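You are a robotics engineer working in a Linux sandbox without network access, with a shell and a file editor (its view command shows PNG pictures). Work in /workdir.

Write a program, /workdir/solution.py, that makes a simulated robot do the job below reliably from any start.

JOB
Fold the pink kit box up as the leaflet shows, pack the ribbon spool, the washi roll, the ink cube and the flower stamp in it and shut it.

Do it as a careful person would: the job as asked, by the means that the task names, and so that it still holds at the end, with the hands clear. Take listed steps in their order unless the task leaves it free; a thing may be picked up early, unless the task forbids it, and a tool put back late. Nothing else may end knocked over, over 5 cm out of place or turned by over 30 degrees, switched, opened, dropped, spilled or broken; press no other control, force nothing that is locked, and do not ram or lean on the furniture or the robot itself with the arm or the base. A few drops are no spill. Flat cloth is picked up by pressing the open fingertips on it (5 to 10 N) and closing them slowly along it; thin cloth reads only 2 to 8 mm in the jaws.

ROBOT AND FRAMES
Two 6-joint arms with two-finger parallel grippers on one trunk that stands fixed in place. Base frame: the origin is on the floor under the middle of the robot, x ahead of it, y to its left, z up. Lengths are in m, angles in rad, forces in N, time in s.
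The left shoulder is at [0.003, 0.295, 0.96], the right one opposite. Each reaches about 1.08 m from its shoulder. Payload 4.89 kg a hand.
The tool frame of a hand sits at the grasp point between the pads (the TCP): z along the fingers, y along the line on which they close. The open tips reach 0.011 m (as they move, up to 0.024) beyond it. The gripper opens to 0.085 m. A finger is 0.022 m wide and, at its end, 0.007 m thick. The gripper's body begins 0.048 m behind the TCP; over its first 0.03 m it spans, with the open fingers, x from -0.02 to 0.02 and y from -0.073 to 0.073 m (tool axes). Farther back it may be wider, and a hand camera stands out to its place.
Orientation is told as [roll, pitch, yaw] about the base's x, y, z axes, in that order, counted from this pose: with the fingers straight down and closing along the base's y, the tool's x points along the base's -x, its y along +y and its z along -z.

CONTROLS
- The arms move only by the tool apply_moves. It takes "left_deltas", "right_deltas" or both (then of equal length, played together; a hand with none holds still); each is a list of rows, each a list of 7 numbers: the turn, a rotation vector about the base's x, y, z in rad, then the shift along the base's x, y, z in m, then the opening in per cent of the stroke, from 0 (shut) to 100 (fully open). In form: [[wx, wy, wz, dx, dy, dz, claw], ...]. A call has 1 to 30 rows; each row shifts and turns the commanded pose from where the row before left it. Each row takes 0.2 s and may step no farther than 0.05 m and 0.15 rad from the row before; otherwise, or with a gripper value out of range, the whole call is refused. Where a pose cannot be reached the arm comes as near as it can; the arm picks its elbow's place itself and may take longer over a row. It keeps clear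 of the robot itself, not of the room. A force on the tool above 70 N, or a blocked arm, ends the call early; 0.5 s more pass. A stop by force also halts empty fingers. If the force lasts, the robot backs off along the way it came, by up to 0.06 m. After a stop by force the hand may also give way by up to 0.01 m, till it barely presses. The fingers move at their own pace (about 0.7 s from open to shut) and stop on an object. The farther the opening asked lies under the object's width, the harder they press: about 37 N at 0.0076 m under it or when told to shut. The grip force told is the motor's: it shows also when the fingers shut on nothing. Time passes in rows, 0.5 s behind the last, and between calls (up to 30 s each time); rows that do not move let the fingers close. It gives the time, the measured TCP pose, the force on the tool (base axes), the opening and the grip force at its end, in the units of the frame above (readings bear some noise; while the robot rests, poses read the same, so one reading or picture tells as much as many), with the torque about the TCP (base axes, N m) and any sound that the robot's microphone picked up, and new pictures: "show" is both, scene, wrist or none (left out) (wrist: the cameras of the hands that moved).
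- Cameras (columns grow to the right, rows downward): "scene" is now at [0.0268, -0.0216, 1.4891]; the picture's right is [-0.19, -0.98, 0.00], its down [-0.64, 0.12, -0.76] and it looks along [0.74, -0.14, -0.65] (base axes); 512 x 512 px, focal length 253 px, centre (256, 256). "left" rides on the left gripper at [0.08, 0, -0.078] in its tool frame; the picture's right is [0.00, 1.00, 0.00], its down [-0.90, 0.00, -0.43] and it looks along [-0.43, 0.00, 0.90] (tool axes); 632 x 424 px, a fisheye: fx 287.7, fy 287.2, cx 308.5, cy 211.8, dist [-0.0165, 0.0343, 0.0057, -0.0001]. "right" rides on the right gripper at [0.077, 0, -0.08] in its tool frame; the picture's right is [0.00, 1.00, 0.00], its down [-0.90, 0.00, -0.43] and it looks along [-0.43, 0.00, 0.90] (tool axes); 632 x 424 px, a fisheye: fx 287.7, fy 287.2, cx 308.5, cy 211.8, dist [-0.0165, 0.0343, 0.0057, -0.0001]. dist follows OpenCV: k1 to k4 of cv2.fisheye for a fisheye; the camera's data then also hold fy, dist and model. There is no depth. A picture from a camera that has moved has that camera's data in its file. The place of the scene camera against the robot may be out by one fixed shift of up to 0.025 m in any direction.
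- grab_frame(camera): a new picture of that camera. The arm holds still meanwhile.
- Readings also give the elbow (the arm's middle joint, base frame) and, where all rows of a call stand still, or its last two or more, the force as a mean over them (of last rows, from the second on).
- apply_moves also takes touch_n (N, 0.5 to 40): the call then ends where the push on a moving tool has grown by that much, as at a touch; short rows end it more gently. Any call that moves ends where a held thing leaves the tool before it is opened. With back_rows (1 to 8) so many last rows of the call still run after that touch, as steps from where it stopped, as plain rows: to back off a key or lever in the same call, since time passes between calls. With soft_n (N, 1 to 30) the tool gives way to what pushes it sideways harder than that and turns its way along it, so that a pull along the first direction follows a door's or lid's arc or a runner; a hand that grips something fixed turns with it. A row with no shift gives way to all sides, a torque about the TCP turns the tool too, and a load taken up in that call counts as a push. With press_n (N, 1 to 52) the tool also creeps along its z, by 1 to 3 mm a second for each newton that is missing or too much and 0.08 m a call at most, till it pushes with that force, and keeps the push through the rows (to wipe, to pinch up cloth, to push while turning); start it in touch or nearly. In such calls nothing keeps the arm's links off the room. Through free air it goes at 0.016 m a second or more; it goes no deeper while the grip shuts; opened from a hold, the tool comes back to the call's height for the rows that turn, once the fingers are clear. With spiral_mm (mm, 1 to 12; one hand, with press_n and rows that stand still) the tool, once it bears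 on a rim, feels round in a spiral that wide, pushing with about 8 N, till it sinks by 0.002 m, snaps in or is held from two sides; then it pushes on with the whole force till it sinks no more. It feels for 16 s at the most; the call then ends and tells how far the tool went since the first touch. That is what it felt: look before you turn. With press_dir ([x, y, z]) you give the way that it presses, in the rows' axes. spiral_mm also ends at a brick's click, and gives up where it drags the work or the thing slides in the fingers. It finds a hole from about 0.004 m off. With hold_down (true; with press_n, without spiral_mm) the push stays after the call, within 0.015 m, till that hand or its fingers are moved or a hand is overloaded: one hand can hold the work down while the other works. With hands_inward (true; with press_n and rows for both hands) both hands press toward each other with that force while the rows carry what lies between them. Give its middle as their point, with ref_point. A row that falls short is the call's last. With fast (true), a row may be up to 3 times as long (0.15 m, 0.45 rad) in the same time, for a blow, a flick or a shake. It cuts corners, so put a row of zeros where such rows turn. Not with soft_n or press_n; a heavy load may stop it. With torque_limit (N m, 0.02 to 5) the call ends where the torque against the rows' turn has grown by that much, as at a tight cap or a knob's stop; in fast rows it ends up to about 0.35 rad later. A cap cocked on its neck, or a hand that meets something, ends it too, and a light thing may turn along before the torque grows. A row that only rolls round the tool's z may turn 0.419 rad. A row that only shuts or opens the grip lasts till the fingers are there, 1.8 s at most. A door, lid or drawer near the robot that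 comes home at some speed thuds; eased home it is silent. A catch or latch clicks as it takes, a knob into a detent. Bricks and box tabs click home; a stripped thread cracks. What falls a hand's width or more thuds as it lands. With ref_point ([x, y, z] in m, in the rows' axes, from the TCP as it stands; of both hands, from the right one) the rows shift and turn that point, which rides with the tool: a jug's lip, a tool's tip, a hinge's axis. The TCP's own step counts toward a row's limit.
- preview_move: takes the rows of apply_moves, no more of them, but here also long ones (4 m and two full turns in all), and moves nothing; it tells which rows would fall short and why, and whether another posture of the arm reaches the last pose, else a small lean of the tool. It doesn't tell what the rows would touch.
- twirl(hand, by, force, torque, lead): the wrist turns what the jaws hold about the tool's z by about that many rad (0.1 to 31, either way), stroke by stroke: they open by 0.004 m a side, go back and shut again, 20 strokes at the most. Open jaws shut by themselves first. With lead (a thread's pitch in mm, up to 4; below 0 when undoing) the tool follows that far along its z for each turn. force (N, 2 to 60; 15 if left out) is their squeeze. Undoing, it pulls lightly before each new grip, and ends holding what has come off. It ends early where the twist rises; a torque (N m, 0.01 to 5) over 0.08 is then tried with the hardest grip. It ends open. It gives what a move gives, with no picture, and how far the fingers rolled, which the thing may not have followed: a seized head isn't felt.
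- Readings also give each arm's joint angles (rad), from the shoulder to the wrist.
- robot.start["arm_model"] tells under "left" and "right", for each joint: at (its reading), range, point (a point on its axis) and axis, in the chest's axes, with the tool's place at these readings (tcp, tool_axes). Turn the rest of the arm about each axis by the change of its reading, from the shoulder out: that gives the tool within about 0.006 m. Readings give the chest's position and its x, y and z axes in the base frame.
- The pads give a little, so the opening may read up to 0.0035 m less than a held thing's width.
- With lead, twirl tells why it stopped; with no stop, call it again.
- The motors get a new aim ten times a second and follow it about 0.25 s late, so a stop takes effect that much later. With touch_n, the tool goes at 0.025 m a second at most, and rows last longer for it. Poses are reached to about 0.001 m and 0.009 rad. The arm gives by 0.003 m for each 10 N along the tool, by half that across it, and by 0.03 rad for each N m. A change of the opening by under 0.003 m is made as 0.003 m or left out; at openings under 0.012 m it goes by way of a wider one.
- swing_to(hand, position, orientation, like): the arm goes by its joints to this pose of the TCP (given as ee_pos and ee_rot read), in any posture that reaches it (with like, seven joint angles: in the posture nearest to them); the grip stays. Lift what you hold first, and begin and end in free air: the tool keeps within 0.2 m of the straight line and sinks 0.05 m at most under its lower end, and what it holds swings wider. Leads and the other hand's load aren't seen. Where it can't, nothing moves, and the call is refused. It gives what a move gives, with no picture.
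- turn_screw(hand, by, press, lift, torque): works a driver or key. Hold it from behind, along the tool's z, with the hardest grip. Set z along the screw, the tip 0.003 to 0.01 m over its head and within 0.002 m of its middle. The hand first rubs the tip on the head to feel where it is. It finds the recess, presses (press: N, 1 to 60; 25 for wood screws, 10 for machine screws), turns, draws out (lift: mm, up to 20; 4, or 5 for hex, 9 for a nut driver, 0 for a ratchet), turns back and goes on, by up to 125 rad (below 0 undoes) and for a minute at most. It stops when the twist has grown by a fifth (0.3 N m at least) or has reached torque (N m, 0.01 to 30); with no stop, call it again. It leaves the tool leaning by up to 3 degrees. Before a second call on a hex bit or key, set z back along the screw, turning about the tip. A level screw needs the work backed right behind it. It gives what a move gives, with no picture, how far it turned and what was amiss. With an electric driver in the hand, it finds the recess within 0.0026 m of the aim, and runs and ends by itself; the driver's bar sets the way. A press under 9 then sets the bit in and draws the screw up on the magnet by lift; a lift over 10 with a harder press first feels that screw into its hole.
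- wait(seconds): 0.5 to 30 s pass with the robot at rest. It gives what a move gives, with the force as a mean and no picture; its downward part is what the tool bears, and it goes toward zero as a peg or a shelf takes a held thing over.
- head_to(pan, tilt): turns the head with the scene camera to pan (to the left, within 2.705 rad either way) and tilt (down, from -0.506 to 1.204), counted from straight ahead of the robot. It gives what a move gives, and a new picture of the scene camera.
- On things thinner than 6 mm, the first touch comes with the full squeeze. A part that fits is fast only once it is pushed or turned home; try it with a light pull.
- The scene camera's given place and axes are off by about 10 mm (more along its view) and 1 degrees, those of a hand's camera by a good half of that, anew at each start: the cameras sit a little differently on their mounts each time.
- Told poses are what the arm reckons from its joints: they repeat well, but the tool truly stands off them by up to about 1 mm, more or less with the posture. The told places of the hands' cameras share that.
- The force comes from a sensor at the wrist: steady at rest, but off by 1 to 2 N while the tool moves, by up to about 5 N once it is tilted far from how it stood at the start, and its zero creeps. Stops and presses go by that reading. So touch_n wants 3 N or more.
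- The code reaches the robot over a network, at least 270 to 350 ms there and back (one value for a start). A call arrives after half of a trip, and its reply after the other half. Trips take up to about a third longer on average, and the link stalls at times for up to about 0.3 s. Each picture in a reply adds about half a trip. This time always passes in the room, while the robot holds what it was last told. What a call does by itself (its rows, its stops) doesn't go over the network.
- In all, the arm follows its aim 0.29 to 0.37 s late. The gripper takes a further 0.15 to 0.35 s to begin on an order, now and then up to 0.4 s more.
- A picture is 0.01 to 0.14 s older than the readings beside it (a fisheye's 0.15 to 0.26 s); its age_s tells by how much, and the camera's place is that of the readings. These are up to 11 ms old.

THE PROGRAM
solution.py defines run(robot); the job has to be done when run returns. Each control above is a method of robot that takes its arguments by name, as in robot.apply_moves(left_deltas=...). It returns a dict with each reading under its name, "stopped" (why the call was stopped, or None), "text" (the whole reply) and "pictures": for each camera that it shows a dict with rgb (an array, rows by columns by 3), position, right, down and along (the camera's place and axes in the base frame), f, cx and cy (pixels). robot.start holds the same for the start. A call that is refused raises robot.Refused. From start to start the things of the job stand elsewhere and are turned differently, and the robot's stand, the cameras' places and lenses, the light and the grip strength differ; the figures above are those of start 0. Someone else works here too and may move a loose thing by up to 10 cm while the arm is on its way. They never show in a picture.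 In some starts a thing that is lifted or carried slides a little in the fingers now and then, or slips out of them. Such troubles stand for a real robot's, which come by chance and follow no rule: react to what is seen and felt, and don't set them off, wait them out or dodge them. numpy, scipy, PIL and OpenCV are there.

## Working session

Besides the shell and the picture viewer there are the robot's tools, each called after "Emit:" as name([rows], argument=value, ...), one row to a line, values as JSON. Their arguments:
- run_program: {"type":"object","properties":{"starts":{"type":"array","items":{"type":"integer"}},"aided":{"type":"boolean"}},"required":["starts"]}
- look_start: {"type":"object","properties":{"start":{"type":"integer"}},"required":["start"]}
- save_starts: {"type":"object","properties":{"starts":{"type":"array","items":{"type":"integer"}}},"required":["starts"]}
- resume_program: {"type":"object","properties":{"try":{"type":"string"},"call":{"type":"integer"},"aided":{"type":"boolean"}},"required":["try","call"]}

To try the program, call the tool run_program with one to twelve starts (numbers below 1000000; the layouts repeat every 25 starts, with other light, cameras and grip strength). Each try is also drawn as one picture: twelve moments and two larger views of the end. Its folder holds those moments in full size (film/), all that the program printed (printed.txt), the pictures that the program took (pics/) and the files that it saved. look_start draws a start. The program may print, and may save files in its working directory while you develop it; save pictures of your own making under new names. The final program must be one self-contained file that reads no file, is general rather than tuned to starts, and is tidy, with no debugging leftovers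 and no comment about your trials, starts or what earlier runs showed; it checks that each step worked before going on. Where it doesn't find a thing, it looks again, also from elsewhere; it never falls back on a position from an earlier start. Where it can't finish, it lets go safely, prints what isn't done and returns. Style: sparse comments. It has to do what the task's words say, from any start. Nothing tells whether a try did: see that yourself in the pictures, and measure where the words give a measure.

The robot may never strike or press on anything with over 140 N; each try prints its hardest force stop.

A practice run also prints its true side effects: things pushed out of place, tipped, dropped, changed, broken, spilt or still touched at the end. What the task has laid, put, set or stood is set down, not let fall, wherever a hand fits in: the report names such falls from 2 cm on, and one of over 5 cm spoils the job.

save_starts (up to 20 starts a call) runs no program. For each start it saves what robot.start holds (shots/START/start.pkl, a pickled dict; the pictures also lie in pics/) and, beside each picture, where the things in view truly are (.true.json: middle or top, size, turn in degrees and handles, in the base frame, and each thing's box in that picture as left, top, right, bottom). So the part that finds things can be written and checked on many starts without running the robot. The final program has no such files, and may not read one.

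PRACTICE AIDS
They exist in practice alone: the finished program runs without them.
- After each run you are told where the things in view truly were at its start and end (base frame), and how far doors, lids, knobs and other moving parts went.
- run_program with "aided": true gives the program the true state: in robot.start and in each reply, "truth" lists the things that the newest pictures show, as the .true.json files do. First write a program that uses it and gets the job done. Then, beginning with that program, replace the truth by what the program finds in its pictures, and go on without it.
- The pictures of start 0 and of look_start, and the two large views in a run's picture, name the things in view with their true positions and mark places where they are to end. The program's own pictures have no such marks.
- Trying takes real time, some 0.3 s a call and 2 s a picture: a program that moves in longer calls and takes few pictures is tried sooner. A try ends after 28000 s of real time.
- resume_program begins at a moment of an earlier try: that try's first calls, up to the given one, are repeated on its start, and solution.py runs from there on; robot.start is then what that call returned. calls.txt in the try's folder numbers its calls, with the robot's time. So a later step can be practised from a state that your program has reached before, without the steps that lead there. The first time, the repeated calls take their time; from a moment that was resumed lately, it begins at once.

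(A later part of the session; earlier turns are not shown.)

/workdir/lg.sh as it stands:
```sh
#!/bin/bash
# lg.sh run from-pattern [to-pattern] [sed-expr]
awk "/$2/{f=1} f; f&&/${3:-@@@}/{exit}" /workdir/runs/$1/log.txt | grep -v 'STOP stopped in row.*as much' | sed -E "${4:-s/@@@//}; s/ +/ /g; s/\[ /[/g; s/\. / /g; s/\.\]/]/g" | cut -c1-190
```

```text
truly, parts that move: pink kit box left back ear turns from 90 (shut) to 0 (open) degrees: 0 at the start, -17.6 to 147.2 on the way, 85.9 at the end; pink kit box left lid wing turns from 90 (shut) to 0 (open) degrees: 0 at the start, 0 to 0 on the way, 0 at the end; pink kit box left side turns from 90 (shut) to 0 (open) degrees: -0 at the start, -0 to 142.4 on the way, 79.1 at the end; pink kit box back wall turns from 90 (shut) to 0 (open) degrees: -0 at the start, -0.5 to 0.2 on the way, 0.1 at the end; pink kit box lid turns from 90 (shut) to 0 (open) degrees: -0 at the start, -0.2 to 0.1 on the way, -0.1 at the end; pink kit box left front ear turns from 90 (shut) to 0 (open) degrees: -0 at the start, -17.6 to 148.8 on the way, 86.9 at the end; pink kit box lid flap turns from 90 (shut) to 0 (open) degrees: 0 at the start, 0 to 0 on the way, -0 at the end; pink kit box front wall turns from 90 (shut) to 0 (open) degrees: -0 at the start, -0.1 to 0.6 on the way, 0.2 at the end
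Stopped: it went wrong time and again. Not done: roll the front wall over and lock its tabs; fold a wing of the lid; fold a wing of the lid; fold the lid's flap; lift the lid off the table; raise the back wall; pack the goods; tuck the flap in and shut the lid.

start 264: the program ran to its end; ended at 871 s after 313 calls; force stops 0; side effects: none; picture: runs/031_start264/film.png
truly, at the start (base frame, m): pink kit box middle [0.814, -0.035, 0.741], turned 4.0 degrees; ribbon spool middle [0.747, -0.372, 0.754], turned 115.0 degrees; pink kit box inside top [0.814, -0.034, 0.743], turned 4.0 degrees; washi roll middle [0.718, -0.302, 0.752], turned 115.0 degrees; ink cube middle [0.826, -0.339, 0.754], turned 110.0 degrees; flower stamp middle [0.798, -0.27, 0.754], turned 110.0 degrees; pink kit box left back ear middle [0.702, 0.047, 0.741], turned to 0.0 degrees (shut 90.0, open 0.0); pink kit box left side middle [0.709, -0.043, 0.741], turned to -0.0 degrees (shut 90.0, open 0.0); pink kit box left lid wing middle [0.706, 0.136, 0.741], turned to 0.0 degrees (shut 90.0, open 0.0); pink kit box left front ear middle [0.716, -0.135, 0.741], turned to -0.0 degrees (shut 90.0, open 0.0); pink kit box back wall middle [0.807, 0.055, 0.741], turned to -0.0 degrees (shut 90.0, open 0.0); pink kit box lid middle [0.801, 0.141, 0.741], turned to -0.0 degrees (shut 90.0, open 0.0); pink kit box front wall middle [0.821, -0.126, 0.741], turned to -0.0 degrees (shut 90.0, open 0.0); pink kit box lid flap middle [0.795, 0.221, 0.741], turned to 0.0 degrees (shut 90.0, open 0.0); pink kit box wall top middle [0.823, -0.153, 0.741], turned to -0.0 degrees (shut 90.0, open 0.0); pink kit box inner wall middle [0.825, -0.18, 0.741], turned to 0.0 degrees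 (shut 90.0, open 0.0)
truly, at the end (base frame, m): pink kit box inside top [0.739, 0.047, 0.743], turned -12.0 degrees; pink kit box left lid wing middle [0.664, 0.065, 0.773], turned to 89.5 degrees (shut 90.0, open 0.0); pink kit box left side middle [0.659, 0.061, 0.766], turned to 89.5 degrees (shut 90.0, open 0.0); goods tray middle [0.773, -0.32, 0.746], turned 113.0 degrees; pink kit box back wall middle [0.753, 0.111, 0.766], turned to 87.3 degrees (shut 90.0, open 0.0); pink kit box wall top middle [0.726, -0.017, 0.79], turned to 90.0 degrees (shut 90.0, open 0.0); pink kit box lid middle [0.74, 0.052, 0.791], turned to 91.7 degrees (shut 90.0, open 0.0); pink kit box front wall middle [0.725, -0.021, 0.766], turned to 89.4 degrees (shut 90.0, open 0.0); pink kit box inner wall middle [0.727, -0.014, 0.766], turned to 89.1 degrees (shut 90.0, open 0.0); pink kit box lid flap middle [0.728, -0.009, 0.772], turned to 87.8 degrees (shut 90.0, open 0.0)
truly, parts that move: pink kit box left back ear turns from 90 (shut) to 0 (open) degrees: 0 at the start, -5.4 to 146.7 on the way, 89.4 at the end; pink kit box left side turns from 90 (shut) to 0 (open) degrees: -0 at the start, -0 to 137.1 on the way, 89.5 at the end; pink kit box left lid wing turns from 90 (shut) to 0 (open) degrees: 0 at the start, 0 to 154.6 on the way, 89.5 at the end; pink kit box left front ear turns from 90 (shut) to 0 (open) degrees: -0 at the start, -5.4 to 150.2 on the way, 89.6 at the end; pink kit box back wall turns from 90 (shut) to 0 (open) degrees: -0 at the start, -0.7 to 90.5 on the way, 87.3 at the end; pink kit box lid turns from 90 (shut) to 0 (open) degrees: -0 at the start, -0.1 to 92.3 on the way, 91.7 at the end; pink kit box front wall turns from 90 (shut) to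 0 (open) degrees: -0 at the start, -2.2 to 91.5 on the way, 89.4 at the end; pink kit box lid flap turns from 90 (shut) to 0 (open) degrees: 0 at the start, 0 to 130.5 on the way, 87.8 at the end

start 265: the program ran to its end; ended at 999 s after 370 calls; force stops 0; side effects: none; picture: runs/031_start265/film.png
truly, at the start (base frame, m): pink kit box middle [0.816, -0.147, 0.741], turned 107.0 degrees; ribbon spool middle [0.863, -0.494, 0.754], turned -179.0 degrees; pink kit box inside top [0.815, -0.147, 0.743], turned 107.0 degrees; washi roll middle [0.787, -0.491, 0.752], turned -179.0 degrees; ink cube middle [0.866, -0.408, 0.754], turned 176.0 degrees; flower stamp middle [0.792, -0.405, 0.754], turned 176.0 degrees; pink kit box right lid wing middle [0.617, -0.107, 0.741], turned to 0.0 degrees (shut 90.0, open 0.0); pink kit box right back ear middle [0.7, -0.071, 0.741], turned to 0.0 degrees (shut 90.0, open 0.0); pink kit box lid middle [0.647, -0.197, 0.741], turned to -0.0 degrees (shut 90.0, open 0.0); pink kit box right side middle [0.786, -0.045, 0.741], turned to -0.0 degrees (shut 90.0, open 0.0); pink kit box lid flap middle [0.57, -0.22, 0.741], turned to -0.0 degrees (shut 90.0, open 0.0); pink kit box back wall middle [0.729, -0.172, 0.741], turned to -0.0 degrees (shut 90.0, open 0.0); pink kit box left lid wing middle [0.672, -0.289, 0.741], turned to 0.0 degrees (shut 90.0, open 0.0); pink kit box right front ear middle [0.875, -0.019, 0.741], turned to -0.0 degrees (shut 90.0, open 0.0)
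truly, at the end (base frame, m): pink kit box middle [0.69, -0.009, 0.741], turned -12.0 degrees; pink kit box inside top [0.69, -0.007, 0.743], turned -12.0 degrees; pink kit box wall top middle [0.677, -0.071, 0.79], turned to 90.0 degrees (shut 90.0, open 0.0); pink kit box front wall middle [0.676, -0.074, 0.766], turned to 89.4 degrees (shut 90.0, open 0.0); pink kit box inner wall middle [0.678, -0.067, 0.766], turned to 89.2 degrees (shut 90.0, open 0.0); pink kit box lid flap middle [0.679, -0.063, 0.771], turned to 87.4 degrees (shut 90.0, open 0.0); pink kit box left lid wing middle [0.615, 0.011, 0.772], turned to 90.0 degrees (shut 90.0, open 0.0); pink kit box left side middle [0.61, 0.008, 0.766], turned to 89.5 degrees (shut 90.0, open 0.0); pink kit box back wall middle [0.704, 0.057, 0.766], turned to 87.3 degrees (shut 90.0, open 0.0); pink kit box lid middle [0.691, -0.002, 0.79], turned to 92.2 degrees (shut 90.0, open 0.0); pink kit box right side middle [0.77, -0.026, 0.766], turned to 89.5 degrees (shut 90.0, open 0.0); goods tray middle [0.826, -0.45, 0.746], turned 178.0 degrees
truly, parts that move: pink kit box right lid wing turns from 90 (shut) to 0 (open) degrees: 0 at the start, 0 to 152.1 on the way, 89.7 at the end; pink kit box right back ear turns from 90 (shut) to 0 (open) degrees: 0 at the start, -7.3 to 147.9 on the way, 89.4 at the end; pink kit box lid turns from 90 (shut) to 0 (open) degrees: -0 at the start, -0.2 to 92.3 on the way, 92.2 at the end; pink kit box right side turns from 90 (shut) to 0 (open) degrees: -0 at the start, -0 to 138.1 on the way, 89.5 at the end; pink kit box lid flap turns from 90 (shut) to 0 (open) degrees: -0 at the start, -0 to 131.3 on the way, 87.4 at the end; pink kit box back wall turns from 90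 (shut) to 0 (open) degrees: -0 at the start, -0.7 to 90.5 on the way, 87.3 at the end; pink kit box left lid wing turns from 90 (shut) to 0 (open) degrees: 0 at the start, 0 to 154.2 on the way, 90 at the end; pink kit box right front ear turns from 90 (shut) to 0 (open) degrees: -0 at the start, -7.3 to 146.2 on the way, 89.6 at the end

start 261: the program ran to its end; ended at 906 s after 318 calls; force stops 0; side effects: none; picture: runs/031_start261/film.png
truly, at the start (base frame, m): pink kit box middle [0.816, -0.057, 0.741], turned 9.0 degrees; ribbon spool middle [0.731, -0.533, 0.754], turned 139.0 degrees; pink kit box inside top [0.815, -0.055, 0.743], turned 9.0 degrees; washi roll middle [0.676, -0.481, 0.752], turned 139.0 degrees; ink cube middle [0.79, -0.471, 0.754], turned 134.0 degrees; flower stamp middle [0.737, -0.42, 0.754], turned 134.0 degrees; pink kit box left lid wing middle [0.694, 0.105, 0.741], turned to 0.0 degrees (shut 90.0, open 0.0); pink kit box left back ear middle [0.697, 0.016, 0.741], turned to 0.0 degrees (shut 90.0, open 0.0); pink kit box left side middle [0.711, -0.073, 0.741], turned to -0.0 degrees (shut 90.0, open 0.0); pink kit box lid middle [0.788, 0.117, 0.741], turned to -0.0 degrees (shut 90.0, open 0.0); pink kit box back wall middle [0.801, 0.033, 0.741], turned to -0.0 degrees (shut 90.0, open 0.0); pink kit box lid flap middle [0.775, 0.197, 0.741], turned to 0.0 degrees (shut 90.0, open 0.0); pink kit box left front ear middle [0.726, -0.165, 0.741], turned to -0.0 degrees (shut 90.0, open 0.0); pink kit box right lid wing middle [0.881, 0.135, 0.741], turned to 0.0 degrees (shut 90.0, open 0.0); pink kit box front wall middle [0.83, -0.146, 0.741], turned to -0.0 degrees (shut 90.0, open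 0.0); pink kit box right back ear middle [0.906, 0.049, 0.741], turned to 0.0 degrees (shut 90.0, open 0.0)
truly, at the end (base frame, m): pink kit box middle [0.694, -0.001, 0.741], turned -12.0 degrees; pink kit box inside top [0.694, 0.001, 0.743], turned -12.0 degrees; pink kit box wall top middle [0.681, -0.063, 0.79], turned to 90.0 degrees (shut 90.0, open 0.0); pink kit box front wall middle [0.68, -0.067, 0.766], turned to 89.4 degrees (shut 90.0, open 0.0); pink kit box left lid wing middle [0.619, 0.019, 0.772], turned to 89.4 degrees (shut 90.0, open 0.0); pink kit box left side middle [0.614, 0.015, 0.766], turned to 89.5 degrees (shut 90.0, open 0.0); pink kit box inner wall middle [0.682, -0.06, 0.766], turned to 89.1 degrees (shut 90.0, open 0.0); pink kit box lid flap middle [0.683, -0.055, 0.77], turned to 87.1 degrees (shut 90.0, open 0.0); pink kit box back wall middle [0.708, 0.065, 0.766], turned to 87.3 degrees (shut 90.0, open 0.0); pink kit box lid middle [0.695, 0.006, 0.79], turned to 92.5 degrees (shut 90.0, open 0.0); goods tray middle [0.737, -0.475, 0.746], turned 138.0 degrees; pink kit box right side middle [0.774, -0.018, 0.766], turned to 89.5 degrees (shut 90.0, open 0.0)
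truly, parts that move: pink kit box left lid wing turns from 90 (shut) to 0 (open) degrees: 0 at the start, 0 to 154.2 on the way, 89.4 at the end; pink kit box left back ear turns from 90 (shut) to 0 (open) degrees: 0 at the start, -13.8 to 151.9 on the way, 89.4 at the end; pink kit box left side turns from 90 (shut) to 0 (open) degrees: -0 at the start, -0 to 141.1 on the way, 89.5 at the end; pink kit box lid turns from 90 (shut) to 0 (open) degrees: -0 at the start, -0.3 to 92.5 on the way, 92.5 at the end; pink kit box back wall turns from 90 (shut) to 0 (open) degrees: -0 at the start, -0.2 to 90.5 on the way, 87.3 at the end; pink kit box lid flap turns from 90 (shut) to 0 (open) degrees: 0 at the start, 0 to 127.4 on the way, 87.1 at the end; pink kit box left front ear turns from 90 (shut) to 0 (open) degrees: -0 at the start, -13.8 to 149.1 on the way, 89.6 at the end; pink kit box right lid wing turns from 90 (shut) to 0 (open) degrees: 0 at the start, 0 to 153.7 on the way, 90.6 at the end

start 262: the program ran to its end; ended at 832 s after 306 calls; force stops 0; side effects: none; picture: runs/031_start262/film.png
truly, at the start (base frame, m): pink kit box middle [0.76, -0.028, 0.741], turned -8.0 degrees; ribbon spool middle [0.84, -0.351, 0.754], turned -171.0 degrees; pink kit box inside top [0.76, -0.027, 0.743], turned -8.0 degrees; washi roll middle [0.764, -0.359, 0.752], turned -171.0 degrees; ink cube middle [0.83, -0.266, 0.754], turned -176.0 degrees; flower stamp middle [0.757, -0.274, 0.754], turned -176.0 degrees; pink kit box left back ear middle [0.668, 0.075, 0.741], turned to 0.0 degrees (shut 90.0, open 0.0); pink kit box left side middle [0.655, -0.014, 0.741], turned to -0.0 degrees (shut 90.0, open 0.0); pink kit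 box left lid wing middle [0.69, 0.162, 0.741], turned to 0.0 degrees (shut 90.0, open 0.0); pink kit box left front ear middle [0.643, -0.106, 0.741], turned to -0.0 degrees (shut 90.0, open 0.0); pink kit box back wall middle [0.772, 0.062, 0.741], turned to -0.0 degrees (shut 90.0, open 0.0); pink kit box lid middle [0.784, 0.146, 0.741], turned to -0.0 degrees (shut 90.0, open 0.0); pink kit box front wall middle [0.748, -0.118, 0.741], turned to -0.0 degrees (shut 90.0, open 0.0); pink kit box wall top middle [0.744, -0.146, 0.741], turned to -0.0 degrees (shut 90.0, open 0.0); pink kit box lid flap middle [0.795, 0.226, 0.741], turned to 0.0 degrees (shut 90.0, open 0.0); pink kit box inner wall middle [0.74, -0.172, 0.741], turned to 0.0 degrees (shut 90.0, open 0.0)
truly, at the end (base frame, m): pink kit box middle [0.731, -0.003, 0.741], turned 0.0 degrees; pink kit box inside top [0.731, -0.002, 0.743], turned 0.0 degrees; pink kit box wall top middle [0.73, -0.067, 0.789], turned to 91.3 degrees (shut 90.0, open 0.0); pink kit box front wall middle [0.73, -0.07, 0.766], turned to 89.4 degrees (shut 90.0, open 0.0); goods tray middle [0.797, -0.312, 0.746], turned -174.0 degrees; pink kit box left side middle [0.649, -0.003, 0.766], turned to 89.5 degrees (shut 90.0, open 0.0); pink kit box left lid wing middle [0.654, 0.001, 0.772], turned to 89.2 degrees (shut 90.0, open 0.0); pink kit box lid flap middle [0.73, -0.059, 0.771], turned to 87.4 degrees (shut 90.0, open 0.0); pink kit box inner wall middle [0.73, -0.063, 0.766], turned to 87.9 degrees (shut 90.0, open 0.0); pink kit box back wall middle [0.731, 0.064, 0.766], turned to 87.3 degrees (shut 90.0, open 0.0); pink kit box lid middle [0.731, 0.004, 0.79], turned to 92.2 degrees (shut 90.0, open 0.0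)
truly, parts that move: pink kit box left back ear turns from 90 (shut) to 0 (open) degrees: 0 at the start, -12.9 to 147.6 on the way, 89.4 at the end; pink kit box left side turns from 90 (shut) to 0 (open) degrees: -0 at the start, -0 to 140.7 on the way, 89.5 at the end; pink kit box left lid wing turns from 90 (shut) to 0 (open) degrees: 0 at the start, 0 to 155 on the way, 89.2 at the end; pink kit box left front ear turns from 90 (shut) to 0 (open) degrees: -0 at the start, -12.9 to 149.5 on the way, 89.6 at the end; pink kit box back wall turns from 90 (shut) to 0 (open) degrees: -0 at the start, -0.4 to 90.5 on the way, 87.3 at the end; pink kit box lid turns from 90 (shut) to 0 (open) degrees: -0 at the start, -0.7 to 92.4 on the way, 92.2 at the end; pink kit box front wall turns from 90 (shut) to 0 (open) degrees: -0 at the start, -2.6 to 91.6 on the way, 89.4 at the end; pink kit box wall top turns from 90 (shut) to 0 (open) degrees: -0 at the start, -0.2 to 97 on the way, 91.3 at the end

start 268: the program ran to its end; ended at 953 s after 350 calls; force stops 0; side effects: none; picture: runs/031_start268/film.png
truly, at the start (base frame, m): pink kit box middle [0.833, -0.022, 0.741], turned 35.0 degrees; ribbon spool middle [0.873, -0.342, 0.754], turned -129.0 degrees; pink kit box inside top [0.832, -0.021, 0.743], turned 35.0 degrees; washi roll middle [0.823, -0.399, 0.752], turned -129.0 degrees; ink cube middle [0.809, -0.285, 0.754], turned -134.0 degrees; flower stamp middle [0.76, -0.34, 0.754], turned -134.0 degrees; pink kit box left lid wing middle [0.652, 0.07, 0.741], turned to 0.0 degrees (shut 90.0, open 0.0); pink kit box lid flap middle [0.685, 0.188, 0.741], turned to 0.0 degrees (shut 90.0, open 0.0); pink kit box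 left back ear middle [0.695, -0.009, 0.741], turned to 0.0 degrees (shut 90.0, open 0.0); pink kit box lid middle [0.731, 0.122, 0.741], turned to -0.0 degrees (shut 90.0, open 0.0); pink kit box back wall middle [0.781, 0.052, 0.741], turned to -0.0 degrees (shut 90.0, open 0.0); pink kit box left side middle [0.747, -0.083, 0.741], turned to -0.0 degrees (shut 90.0, open 0.0); pink kit box right lid wing middle [0.807, 0.179, 0.741], turned to 0.0 degrees (shut 90.0, open 0.0)
truly, at the end (base frame, m): pink kit box inside top [0.739, 0.008, 0.743], turned -14.0 degrees; pink kit box left lid wing middle [0.665, 0.028, 0.772], turned to 89.9 degrees (shut 90.0, open 0.0); pink kit box wall top middle [0.724, -0.056, 0.79], turned to 89.7 degrees (shut 90.0, open 0.0); pink kit box left side middle [0.66, 0.025, 0.766], turned to 89.5 degrees (shut 90.0, open 0.0); pink kit box front wall middle [0.723, -0.059, 0.766], turned to 89.4 degrees (shut 90.0, open 0.0); pink kit box inner wall middle [0.725, -0.052, 0.766], turned to 89.4 degrees (shut 90.0, open 0.0); pink kit box lid flap middle [0.726, -0.048, 0.77], turned to 87.2 degrees (shut 90.0, open 0.0); pink kit box back wall middle [0.755, 0.072, 0.766], turned to 87.3 degrees (shut 90.0, open 0.0); goods tray middle [0.816, -0.342, 0.746], turned -132.0 degrees; pink kit box lid middle [0.741, 0.013, 0.79], turned to 92.4 degrees (shut 90.0, open 0.0)
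truly, parts that move: pink kit box left lid wing turns from 90 (shut) to 0 (open) degrees: 0 at the start, 0 to 154.6 on the way, 89.9 at the end; pink kit box lid flap turns from 90 (shut) to 0 (open) degrees: 0 at the start, 0 to 129.6 on the way, 87.2 at the end; pink kit box left back ear turns from 90 (shut) to 0 (open) degrees: 0 at the start, -9.4 to 146.8 on the way, 89.4 at the end; pink kit box lid turns from 90 (shut) to 0 (open) degrees: -0 at the start, -0.1 to 92.6 on the way, 92.4 at the end; pink kit box back wall turns from 90 (shut) to 0 (open) degrees: -0 at the start, -0.4 to 90.5 on the way, 87.3 at the end; pink kit box left side turns from 90 (shut) to 0 (open) degrees: -0 at the start, -0 to 139.1 on the way, 89.5 at the end; pink kit box right lid wing turns from 90 (shut) to 0 (open) degrees: 0 at the start, 0 to 151.5 on the way, 89.2 at the end; pink kit box right back ear turns from 90 (shut) to 0 (open) degrees: 0 at the start, -8.1 to 147.6 on the way, 89.4 at the end

start 269: the program ran to its end; ended at 917 s after 328 calls; force stops 0; side effects: none; picture: runs/031_start269/film.png
truly, at the start (base frame, m): pink kit box middle [0.769, 0.025, 0.741], turned -27.0 degrees; ribbon spool middle [0.847, -0.28, 0.754], turned -20.0 degrees; pink kit box inside top [0.77, 0.026, 0.743], turned -27.0 degrees; washi roll middle [0.917, -0.309, 0.752], turned -20.0 degrees; ink cube middle [0.814, -0.359, 0.754], turned -25.0 degrees; flower stamp middle [0.883, -0.388, 0.754], turned -25.0 degrees; pink kit box left front ear middle [0.633, -0.009, 0.741], turned to -0.0 degrees (shut 90.0, open 0.0); pink kit box left side middle [0.675, 0.073, 0.741], turned to -0.0 degrees (shut 90.0, open 0.0); pink kit box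 left back ear middle [0.717, 0.153, 0.741], turned to 0.0 degrees (shut 90.0, open 0.0); pink kit box front wall middle [0.727, -0.056, 0.741], turned to -0.0 degrees (shut 90.0, open 0.0); pink kit box wall top middle [0.714, -0.08, 0.741], turned to -0.0 degrees (shut 90.0, open 0.0); pink kit box inner wall middle [0.702, -0.104, 0.741], turned to -0.0 degrees (shut 90.0, open 0.0); pink kit box back wall middle [0.811, 0.105, 0.741], turned to -0.0 degrees (shut 90.0, open 0.0); pink kit box left lid wing middle [0.767, 0.227, 0.741], turned to 0.0 degrees (shut 90.0, open 0.0)
truly, at the end (base frame, m): pink kit box inside top [0.723, -0.009, 0.743], turned 0.0 degrees; pink kit box wall top middle [0.723, -0.074, 0.789], turned to 90.9 degrees (shut 90.0, open 0.0); pink kit box front wall middle [0.723, -0.077, 0.766], turned to 89.4 degrees (shut 90.0, open 0.0); pink kit box left side middle [0.642, -0.011, 0.766], turned to 89.5 degrees (shut 90.0, open 0.0); pink kit box lid flap middle [0.723, -0.066, 0.771], turned to 87.4 degrees (shut 90.0, open 0.0); pink kit box inner wall middle [0.723, -0.07, 0.766], turned to 88.2 degrees (shut 90.0, open 0.0); pink kit box left lid wing middle [0.646, -0.007, 0.772], turned to 89.9 degrees (shut 90.0, open 0.0); pink kit box back wall middle [0.723, 0.057, 0.766], turned to 87.3 degrees (shut 90.0, open 0.0); pink kit box lid middle [0.723, -0.003, 0.79], turned to 92.1 degrees (shut 90.0, open 0.0); goods tray middle [0.866, -0.334, 0.746], turned -22.0 degrees
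truly, parts that move: pink kit box left front ear turns from 90 (shut) to 0 (open) degrees: -0 at the start, -10.2 to 148.4 on the way, 89.6 at the end; pink kit box left side turns from 90 (shut) to 0 (open) degrees: -0 at the start, -0 to 139.4 on the way, 89.5 at the end; pink kit box left back ear turns from 90 (shut) to 0 (open) degrees: 0 at the start, -10.2 to 148.7 on the way, 89.4 at the end; pink kit box front wall turns from 90 (shut) to 0 (open) degrees: -0 at the start, -0.7 to 91.5 on the way, 89.4 at the end; pink kit box wall top turns from 90 (shut) to 0 (open) degrees: -0 at the start, -0.5 to 98.4 on the way, 90.9 at the end; pink kit box inner wall turns from 90 (shut) to 0 (open) degrees: -0 at the start, -0 to 109.4 on the way, 88.2 at the end; pink kit box back wall turns from 90 (shut) to 0 (open) degrees: -0 at the start, -0.6 to 90.5 on the way, 87.3 at the end; pink kit box left lid wing turns from 90 (shut) to 0 (open) degrees: 0 at the start, 0 to 152.7 on the way, 89.9 at the end

start 274: the program ran to its end; ended at 897 s after 327 calls; force stops 0; side effects: none; picture: runs/031_start274/film.png
truly, at the start (base frame, m): pink kit box middle [0.831, -0.104, 0.741], turned 7.0 degrees; ribbon spool middle [0.756, -0.358, 0.754], turned -70.0 degrees; pink kit box inside top [0.831, -0.102, 0.743], turned 7.0 degrees; washi roll middle [0.778, -0.431, 0.752], turned -70.0 degrees; ink cube middle [0.674, -0.383, 0.754], turned -76.0 degrees; flower stamp middle [0.696, -0.454, 0.754], turned -76.0 degrees; pink kit box left lid wing middle [0.715, 0.062, 0.741], turned to 0.0 degrees (shut 90.0, open 0.0); goods tray middle [0.726, -0.407, 0.746], turned -73.0 degrees; pink kit box left back ear middle [0.715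, -0.027, 0.741], turned to 0.0 degrees (shut 90.0, open 0.0); pink kit box lid middle [0.81, 0.071, 0.741], turned to -0.0 degrees (shut 90.0, open 0.0); pink kit box lid flap middle [0.8, 0.151, 0.741], turned to 0.0 degrees (shut 90.0, open 0.0); pink kit box left side middle [0.726, -0.117, 0.741], turned to -0.0 degrees (shut 90.0, open 0.0); pink kit box back wall middle [0.82, -0.014, 0.741], turned to -0.0 degrees (shut 90.0, open 0.0); pink kit box right lid wing middle [0.904, 0.085, 0.741], turned to 0.0 degrees (shut 90.0, open 0.0); pink kit box left front ear middle [0.737, -0.208, 0.741], turned to -0.0 degrees (shut 90.0, open 0.0); pink kit box right back ear middle [0.925, -0.002, 0.741], turned to 0.0 degrees (shut 90.0, open 0.0)
truly, at the end (base frame, m): pink kit box inside top [0.69, -0.017, 0.743], turned -14.0 degrees; pink kit box wall top middle [0.674, -0.08, 0.79], turned to 90.0 degrees (shut 90.0, open 0.0); pink kit box front wall middle [0.673, -0.084, 0.766], turned to 89.4 degrees (shut 90.0, open 0.0); pink kit box lid flap middle [0.676, -0.072, 0.772], turned to 87.6 degrees (shut 90.0, open 0.0); pink kit box inner wall middle [0.675, -0.077, 0.766], turned to 89.1 degrees (shut 90.0, open 0.0); goods tray middle [0.726, -0.407, 0.746], turned -73.0 degrees; pink kit box left lid wing middle [0.615, 0.004, 0.772], turned to 89.6 degrees (shut 90.0, open 0.0); pink kit box left side middle [0.61, 0.001, 0.766], turned to 89.5 degrees (shut 90.0, open 0.0); pink kit box back wall middle [0.706, 0.047, 0.766], turned to 87.3 degrees (shut 90.0, open 0.0); pink kit box lid middle [0.691, -0.012, 0.79], turned to 91.9 degrees (shut 90.0, open 0.0); pink kit box right side middle [0.769, -0.038, 0.766], turned to 89.5 degrees (shut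 90.0, open 0.0)
truly, parts that move: pink kit box left lid wing turns from 90 (shut) to 0 (open) degrees: 0 at the start, 0 to 154.6 on the way, 89.6 at the end; pink kit box left back ear turns from 90 (shut) to 0 (open) degrees: 0 at the start, -11.7 to 150.9 on the way, 89.4 at the end; pink kit box lid turns from 90 (shut) to 0 (open) degrees: -0 at the start, -0.1 to 92.3 on the way, 91.9 at the end; pink kit box lid flap turns from 90 (shut) to 0 (open) degrees: 0 at the start, 0 to 136.6 on the way, 87.6 at the end; pink kit box left side turns from 90 (shut) to 0 (open) degrees: -0 at the start, -0 to 140.2 on the way, 89.5 at the end; pink kit box back wall turns from 90 (shut) to 0 (open) degrees: -0 at the start, -0.4 to 90.5 on the way, 87.3 at the end; pink kit box right lid wing turns from 90 (shut) to 0 (open) degrees: 0 at the start, 0 to 153.8 on the way, 90.8 at the end; pink kit box left front ear turns from 90 (shut) to 0 (open) degrees: -0 at the start, -11.8 to 148.6 on the way, 89.6 at the end

start 250: the program ran to its end; ended at 1189 s after 461 calls; force stops 0; side effects: none; picture: runs/031_start250/film.png
truly, at the start (base frame, m): pink kit box middle [0.78, -0.091, 0.741], turned -40.0 degrees; ribbon spool middle [0.92, -0.47, 0.754], turned -133.0 degrees; pink kit box inside top [0.781, -0.09, 0.743], turned -40.0 degrees; washi roll middle [0.866, -0.523, 0.752], turned -133.0 degrees; ink cube middle [0.86, -0.409, 0.754], turned -138.0 degrees; flower stamp middle [0.807, -0.46, 0.754], turned -138.0 degrees; pink kit box left front ear middle [0.64, -0.095, 0.741], turned to -0.0 degrees (shut 90.0, open 0.0); pink kit box left side middle [0.698, -0.024, 0.741], turned to -0.0 degrees (shut 90.0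, open 0.0); pink kit box left back ear middle [0.756, 0.045, 0.741], turned to 0.0 degrees (shut 90.0, open 0.0); pink kit box front wall middle [0.722, -0.161, 0.741], turned to -0.0 degrees (shut 90.0, open 0.0); pink kit box wall top middle [0.705, -0.182, 0.741], turned to -0.0 degrees (shut 90.0, open 0.0); pink kit box inner wall middle [0.687, -0.203, 0.741], turned to 0.0 degrees (shut 90.0, open 0.0); pink kit box back wall middle [0.838, -0.021, 0.741], turned to -0.0 degrees (shut 90.0, open 0.0); pink kit box left lid wing middle [0.821, 0.107, 0.741], turned to 0.0 degrees (shut 90.0, open 0.0); door middle [0.05, -0.722, 0.999], turned to 0.0 degrees (shut 0.0, open 100.0)
truly, at the end (base frame, m): pink kit box middle [0.723, -0.004, 0.741], turned -23.0 degrees; ribbon spool middle [0.694, -0.016, 0.753], turned -125.0 degrees; pink kit box inside top [0.724, -0.003, 0.743], turned -23.0 degrees; washi roll middle [0.712, 0.031, 0.751], turned -127.0 degrees; ink cube middle [0.694, -0.171, 0.75], turned -135.0 degrees; flower stamp middle [0.807, -0.46, 0.754], turned -138.0 degrees; pink kit box left lid wing middle [0.699, 0.134, 0.841], turned to 89.7 degrees (shut 90.0, open 0.0); pink kit box lid flap middle [0.783, 0.133, 0.896], turned to 74.1 degrees (shut 90.0, open 0.0); pink kit box wall top middle [0.698, -0.063, 0.79], turned to 90.3 degrees (shut 90.0, open 0.0); pink kit box left back ear middle [0.698, 0.077, 0.766], turned to 87.3 degrees (shut 90.0, open 0.0); pink kit box lid middle [0.775, 0.116, 0.829], turned to 12.3 degrees (shut 90.0, open 0.0); pink kit box left side middle [0.648, 0.028, 0.766], turned to 89.2 degrees (shut 90.0, open 0.0); pink kit box front wall middle [0.697, -0.066, 0.766], turned to 89.4 degrees (shut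 90.0, open 0.0); pink kit box inner wall middle [0.699, -0.059, 0.766], turned to 88.8 degrees (shut 90.0, open 0.0); pink kit box back wall middle [0.756, 0.072, 0.759], turned to 46.5 degrees (shut 90.0, open 0.0); pink kit box right lid wing middle [0.841, 0.073, 0.841], turned to 88.9 degrees (shut 90.0, open 0.0)
truly, parts that move: pink kit box left front ear turns from 90 (shut) to 0 (open) degrees: -0 at the start, -12.7 to 147.7 on the way, 89.6 at the end; pink kit box left side turns from 90 (shut) to 0 (open) degrees: -0 at the start, -0 to 140.6 on the way, 89.2 at the end; pink kit box left back ear turns from 90 (shut) to 0 (open) degrees: 0 at the start, -12.7 to 148.6 on the way, 87.3 at the end; pink kit box front wall turns from 90 (shut) to 0 (open) degrees: -0 at the start, -5 to 91.5 on the way, 89.4 at the end; pink kit box wall top turns from 90 (shut) to 0 (open) degrees: -0 at the start, -0.4 to 98.1 on the way, 90.3 at the end; pink kit box inner wall turns from 90 (shut) to 0 (open) degrees: 0 at the start, 0 to 109.7 on the way, 88.8 at the end; pink kit box back wall turns from 90 (shut) to 0 (open) degrees: -0 at the start, -6.7 to 54.8 on the way, 46.5 at the end; pink kit box left lid wing turns from 90 (shut) to 0 (open) degrees: 0 at the start, 0 to 152 on the way, 89.7 at the end
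Stopped: it went wrong time and again. Not done: pack the goods; tuck the flap in and shut the lid.

start 259: the program ran to its end; ended at 934 s after 345 calls; force stops 0; side effects: none; picture: runs/031_start259/film.png
truly, at the start (base frame, m): pink kit box middle [0.721, -0.096, 0.741], turned -16.0 degrees; ribbon spool middle [0.916, -0.493, 0.754], turned 177.0 degrees; pink kit box inside top [0.721, -0.095, 0.743], turned -16.0 degrees; washi roll middle [0.841, -0.486, 0.752], turned 177.0 degrees; ink cube middle [0.925, -0.407, 0.754], turned 172.0 degrees; flower stamp middle [0.851, -0.4, 0.754], turned 172.0 degrees; pink kit box left back ear middle [0.643, 0.019, 0.741], turned to 0.0 degrees (shut 90.0, open 0.0); pink kit box left side middle [0.619, -0.068, 0.741], turned to -0.0 degrees (shut 90.0, open 0.0); pink kit box left lid wing middle [0.677, 0.102, 0.741], turned to 0.0 degrees (shut 90.0, open 0.0); pink kit box left front ear middle [0.594, -0.157, 0.741], turned to -0.0 degrees (shut 90.0, open 0.0); pink kit box back wall middle [0.745, -0.009, 0.741], turned to -0.0 degrees (shut 90.0, open 0.0); pink kit box lid middle [0.768, 0.074, 0.741], turned to -0.0 degrees (shut 90.0, open 0.0); pink kit box front wall middle [0.697, -0.184, 0.741], turned to -0.0 degrees (shut 90.0, open 0.0); pink kit box wall top middle [0.689, -0.21, 0.741], turned to -0.0 degrees (shut 90.0, open 0.0); pink kit box inner wall middle [0.682, -0.236, 0.741], turned to 0.0 degrees (shut 90.0, open 0.0); pink kit box lid flap middle [0.79, 0.152, 0.741], turned to 0.0 degrees (shut 90.0, open 0.0)
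truly, at the end (base frame, m): pink kit box inside top [0.722, -0.099, 0.743], turned -17.0 degrees; pink kit box wall top middle [0.702, -0.162, 0.79], turned to 90.2 degrees (shut 90.0, open 0.0); pink kit box front wall middle [0.701, -0.165, 0.766], turned to 89.4 degrees (shut 90.0, open 0.0); pink kit box inner wall middle [0.704, -0.158, 0.766], turned to 89.0 degrees (shut 90.0, open 0.0); pink kit box lid flap middle [0.705, -0.154, 0.77], turned to 87.0 degrees (shut 90.0, open 0.0); pink kit box left side middle [0.644, -0.076, 0.766], turned to 89.5 degrees (shut 90.0, open 0.0); pink kit box left lid wing middle [0.649, -0.074, 0.772], turned to 90.3 degrees (shut 90.0, open 0.0); pink kit box lid middle [0.724, -0.094, 0.789], turned to 92.6 degrees (shut 90.0, open 0.0); pink kit box right side middle [0.799, -0.125, 0.766], turned to 89.5 degrees (shut 90.0, open 0.0); pink kit box back wall middle [0.742, -0.036, 0.766], turned to 87.4 degrees (shut 90.0, open 0.0); goods tray middle [0.883, -0.447, 0.746], turned 174.0 degrees
truly, parts that move: pink kit box left back ear turns from 90 (shut) to 0 (open) degrees: 0 at the start, -9.6 to 148.5 on the way, 89.4 at the end; pink kit box left side turns from 90 (shut) to 0 (open) degrees: -0 at the start, -0 to 139.2 on the way, 89.5 at the end; pink kit box left lid wing turns from 90 (shut) to 0 (open) degrees: 0 at the start, 0 to 155 on the way, 90.3 at the end; pink kit box left front ear turns from 90 (shut) to 0 (open) degrees: -0 at the start, -9.6 to 147.4 on the way, 89.6 at the end; pink kit box back wall turns from 90 (shut) to 0 (open) degrees: -0 at the start, -3.2 to 90.5 on the way, 87.4 at the end; pink kit box lid turns from 90 (shut) to 0 (open) degrees: -0 at the start, -0.1 to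 92.6 on the way, 92.6 at the end; pink kit box front wall turns from 90 (shut) to 0 (open) degrees: -0 at the start, -1.3 to 91.7 on the way, 89.4 at the end; pink kit box wall top turns from 90 (shut) to 0 (open) degrees: -0 at the start, -0.6 to 97.6 on the way, 90.2 at the end
```

```bash
cd /workdir && ./lg.sh 031_start257 'haul' | head -90 | cut -c1-170
```

```text
haul 1 0.029 0.029 441 goals 81 trials 4 of 9 ('left', array([0.532, 0.419, 0.739]), -110, -132)
 #108 confirm left [0.638 0.4 ] 22.5 err[0.2 2 ] 0.5 z-0.5 doubt 0.9 apart 1.6 discord 0.01 n174
 #110 t335 l pinched tcp[-90 0 49] e[-0.7 0.2 1.3] F[0.2 -0.3 0.7] w2.8/19 | in=1 Lbe=86 Lfe=87 Ls=79 Rbe=87 Rfe=87 Rs=82 top=-1 box [-0 -0 3] 1 t0
 #113 t349 l hauled tcp[-31 126 49] e[-0.5 0.5 1.8] F[-0.2 0.3 -0.2] w2.8/19 | in=1 Lbe=86 Lfe=87 Ls=79 Rbe=87 Rfe=87 Rs=82 top=-1 box [-91 60 3] -132 t0
 #116 locate left [0.533 0.418] -109.8 err[0.4 0.7] 0.2 z-0.5 doubt 0.9 discord 0.10 [0] n153 fit Ls=79 Rs=82 Lfe=86 Rfe=86 Lbe=86 Rbe=86 | true Lbe=86 Lfe=87 Ls=79 Rbe=8
CK 116
== t355 lift the front wall left -0.0024 ((0, 45, 2.8), array([0.52, 0.55, 3.14]))
 #119 confirm right [0.532 0.419] -109.5 err[-0.1 0.3] 0.5 z-0.5 doubt 0.7 apart 1.2 discord 0.07 n180
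 #121 t369 r hold tcp[4 47 29] e[0 0 0] F[-3.2 0.4 26.7] w0.0/14 | 
 #122 confirm right [0.532 0.419] -109.5 err[-0.5 0.1] 0.5 z-0.5 doubt 0.9 apart 1.7 discord 0.19 n111
 #124 t377 l touch -0.1 tcp[-1 -147 22] e[0 0 0] F[-0.3 0.8 1.6] w60.8/0 | 
 #125 t379 l in tcp[0 -138 22] e[0.2 -1.3 0 ] F[-0.4 -8.4 2.2] w62.4/4 | 
 #127 t389 l arc tcp[1 -83 100] e[1.4 0.2 0.4] F[0.5 0.1 0.1] w60.8/0 | 
 #131 locate left [0.533 0.416] -109.4 err[1.1 2 ] 0.6 z-0.5 doubt 0.9 discord 0.03 [6 4] n144 fit Ls=82 Rs=83 Lfe=86 Rfe=86 Lbe=86 Rbe=86 front=35 top=28 inner=5 | true 
CK 131
== t398 roll the front wall over and lock its tabs left 0.0043 ((0, 45, 2.8), array([0.52, 0.55, 3.14]))
 #139 t419 l open tcp[-1 -64 80] e[-0.8 -0.4 -0 ] F[-0 0.3 0.1] w46.1/0 | fr=1 in=-2 Lbe=86 Lfe=87 Ls=79 Rbe=87 Rfe=86 Rs=82 top=3 box [-1 -2 2] -1 t0
 #141 t421 l astride tcp[-0 -64 58] e[-0.3 0.1 -0.3] F[-0 -0.2 0.5] w46.1/0 | fr=1 in=-2 Lbe=86 Lfe=87 Ls=79 Rbe=87 Rfe=86 Rs=82 top=3 box [-1 -2 2] -1 t0
 #143 t427 l down tcp[-0 -54 28] e[-0.4 -0.3 -0.1] F[0.1 -0.3 0.5] w32.1/0 | 
 #148 t433 l pinch tcp[-1 -64 29] e[-1 -0.3 -0.2] F[-0.1 0.1 0 ] w0.0/19 | in=-2 Lbe=86 Lfe=87 Ls=79 Rbe=87 Rfe=86 Rs=82 top=3 box [-1 -2 2] -1 t0
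 #150 t440 l pressed tcp[-1 -64 59] e[-0.6 -0.3 -0.4] F[-0.2 -0.3 0.7] w0.0/20 | 
 #153 locate left [0.534 0.418] -109.8 err[-0.5 2.2] 0.2 z-0.5 doubt 1.0 discord 0.15 [853 46 98 391 380 242] n138 fit Ls=81 Rs=82 Lfe=85 Rfe=86 Lbe=87 Rbe=86 front=35 to
CK 153
== t444 roll the front wall over and lock its tabs left 0.0043 ((0, 45, 2.8), array([0.52, 0.55, 3.14]))
 #161 t462 l open tcp[0 -63 79] e[0.4 0.8 -0.6] F[-0.6 -0.2 0.1] w46.1/0 | in=-2 Lbe=86 Lfe=87 Ls=79 Rbe=87 Rfe=86 Rs=82 top=3 box [0 -2 2] -0 t0
 #163 t464 l astride tcp[0 -64 58] e[0.3 0.2 -0.3] F[-0.7 -0.2 0.5] w46.1/0 | in=-2 Lbe=86 Lfe=87 Ls=79 Rbe=87 Rfe=86 Rs=82 top=3 box [0 -2 2] -0 t0
 #165 t470 l down tcp[1 -54 27] e[0.8 0.3 -0.8] F[0.1 -0.6 0.5] w32.1/0 | 
 #170 t476 l pinch tcp[1 -63 28] e[0.9 0.4 -0.4] F[0.1 0.1 0 ] w0.0/19 | in=-2 Lbe=86 Lfe=87 Ls=79 Rbe=87 Rfe=86 Rs=82 top=3 box [0 -2 2] -0 t0
 #172 t484 l pressed tcp[1 -63 58] e[0.6 0.3 -0.8] F[-0.2 -0.1 0.6] w0.0/19 | 
 #175 locate left [0.534 0.418] -109.8 err[-0.2 1.9] 0.2 z-0.5 doubt 0.9 discord 0.15 [828 49 99 387 380 242] n135 fit Ls=80 Rs=82 Lfe=85 Rfe=86 Lbe=87 Rbe=86 front=35 to
CK 175
== t488 roll the front wall over and lock its tabs left 0.0043 ((0, 45, 2.8), array([0.52, 0.55, 3.14]))
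 #183 t505 l open tcp[0 -64 79] e[0.2 0.2 -0.7] F[-0.5 -0.1 0 ] w46.1/0 | in=-1 Lbe=86 Lfe=87 Ls=79 Rbe=87 Rfe=86 Rs=82 top=3 box [1 -2 2] -0 t0
 #185 t508 l astride tcp[-0 -64 57] e[-0.1 0.2 -0.7] F[-0.4 -0.4 0.5] w46.1/0 | in=-1 Lbe=86 Lfe=87 Ls=79 Rbe=87 Rfe=86 Rs=82 top=3 box [1 -2 2] -0 t0
 #187 t513 l down tcp[1 -54 28] e[0.6 0.1 -0.4] F[-0.2 -0.4 0.5] w32.1/0 | 
 #192 t519 l pinch tcp[-0 -63 28] e[-0 -0.2 -0.7] F[-0.4 -0.1 -0.2] w0.0/19 | in=-1 Lbe=86 Lfe=87 Ls=79 Rbe=87 Rfe=86 Rs=82 top=3 box [1 -2 2] -0 t0
 #194 t526 l pressed tcp[0 -63 58] e[0.4 -0.1 -1.5] F[-0.5 0 0.4] w0.0/20 | 
 #197 locate left [0.535 0.417] -109.8 err[-1.3 2.4] 0.2 z-0.5 doubt 1.0 discord 0.16 [848 42 96 388 377 241] n136 fit Ls=80 Rs=82 Lfe=85 Rfe=86 Lbe=87 Rbe=86 front=35 to
 #197 locate left [0.535 0.417] -109.8 err[-1.3 2.4] 0.2 z-0.5 doubt 1.0 discord 0.16 [848 42 96 388 377 241] n136 fit Ls=80 Rs=82 Lfe=85 Rfe=86 Lbe=87 Rbe=86 front=35 to
 #201 locate left [0.533 0.417] -109.6 err[-0.1 0.7] 0.4 z-0.5 doubt 0.8 discord 0.00 [903 0 46 364 364 175] n224 fit Ls=79 Rs=82 Lfe=86 Rfe=86 Lbe=86 Rbe=87 front=32 top
CK 201
== t549 roll the front wall over and lock its tabs left -0.0007 ((0, 45, 2.8), array([0.52, 0.55, 0 ]))
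 #204 confirm right [0.533 0.416] -109.0 err[0.5 1.1] 1.0 z-0.5 doubt 1.5 apart 1.7 discord 0.38 n64
SETBACK the box has been moved
 #208 locate left [0.533 0.417] -109.5 err[-0.2 0.7] 0.5 z-0.5 doubt 0.9 discord 0.00 [0] n173 fit Ls=80 Rs=82 Lfe=86 Rfe=86 Lbe=86 Rbe=86 front=31 top=24 inner=2 | true 
CK 208
== t571 roll the front wall over and lock its tabs left -0.0007 ((0, 45, 2.8), array([0.52, 0.55, 0 ]))
 #212 t583 r hold tcp[4 47 28] e[0 0 0] F[-0.8 -1.1 27.9] w0.0/14 | 
 #220 t602 l open tcp[-1 -64 80] e[-1.1 0.5 0.6] F[-0.2 -0.4 0.2] w46.1/0 | in=-1 Lbe=86 Lfe=87 Ls=79 Rbe=87 Rfe=86 Rs=82 top=3 box [0 -1 2] -0 t0
 #222 t604 l astride tcp[-1 -65 58] e[-0.9 -0.5 0.1] F[0 -0.7 0.9] w46.1/0 | in=-1 Lbe=86 Lfe=87 Ls=79 Rbe=87 Rfe=86 Rs=82 top=3 box [0 -1 2] -0 t0
 #224 t610 l down tcp[-0 -54 28] e[-0.4 0.2 0.2] F[-0.4 -0.1 0.7] w32.1/0 | 
 #229 t616 l pinch tcp[-1 -63 28] e[-0.7 0.2 -0.3] F[-0.4 -0.4 0.2] w0.0/20 | in=-1 Lbe=86 Lfe=87 Ls=79 Rbe=87 Rfe=86 Rs=82 top=3 box [0 -1 2] -0 t0
 #231 t624 l pressed tcp[-1 -63 59] e[-0.5 0.1 0.1] F[-0.1 -0.3 0.9] w0.0/20 | 
 #234 locate left [0.534 0.417] -109.9 err[-0.9 2.2] 0.1 z-0.5 doubt 1.0 discord 0.17 [852 49 101 391 379 244] n122 fit Ls=81 Rs=82 Lfe=85 Rfe=86 Lbe=86 Rbe=86 front=35 t
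 #234 locate left [0.534 0.417] -109.9 err[-0.9 2.2] 0.1 z-0.5 doubt 1.0 discord 0.17 [852 49 101 391 379 244] n122 fit Ls=81 Rs=82 Lfe=85 Rfe=86 Lbe=86 Rbe=86 front=35 t
 #238 locate left [0.533 0.416] -109.6 err[0.2 1.1] 0.4 z-0.5 doubt 0.8 discord 0.00 [901 0 45 363 363 174] n223 fit Ls=79 Rs=82 Lfe=86 Rfe=86 Lbe=86 Rbe=86 front=32 top=
CK 238
Traceback (most recent call last):
 File "solution.py", line 1730, in run
 job.work()
 ~~~~~~~~^^
 File "solution.py", line 1704, in work
 raise Failed("it went wrong time and again")
<run_path>.Failed: it went wrong time and again

END t649 calls 240 cpu 54 left 8 | in=-1 Lbe=86 Lfe=87 Ls=79 Rbe=87 Rfe=86 Rs=82 top=3
```

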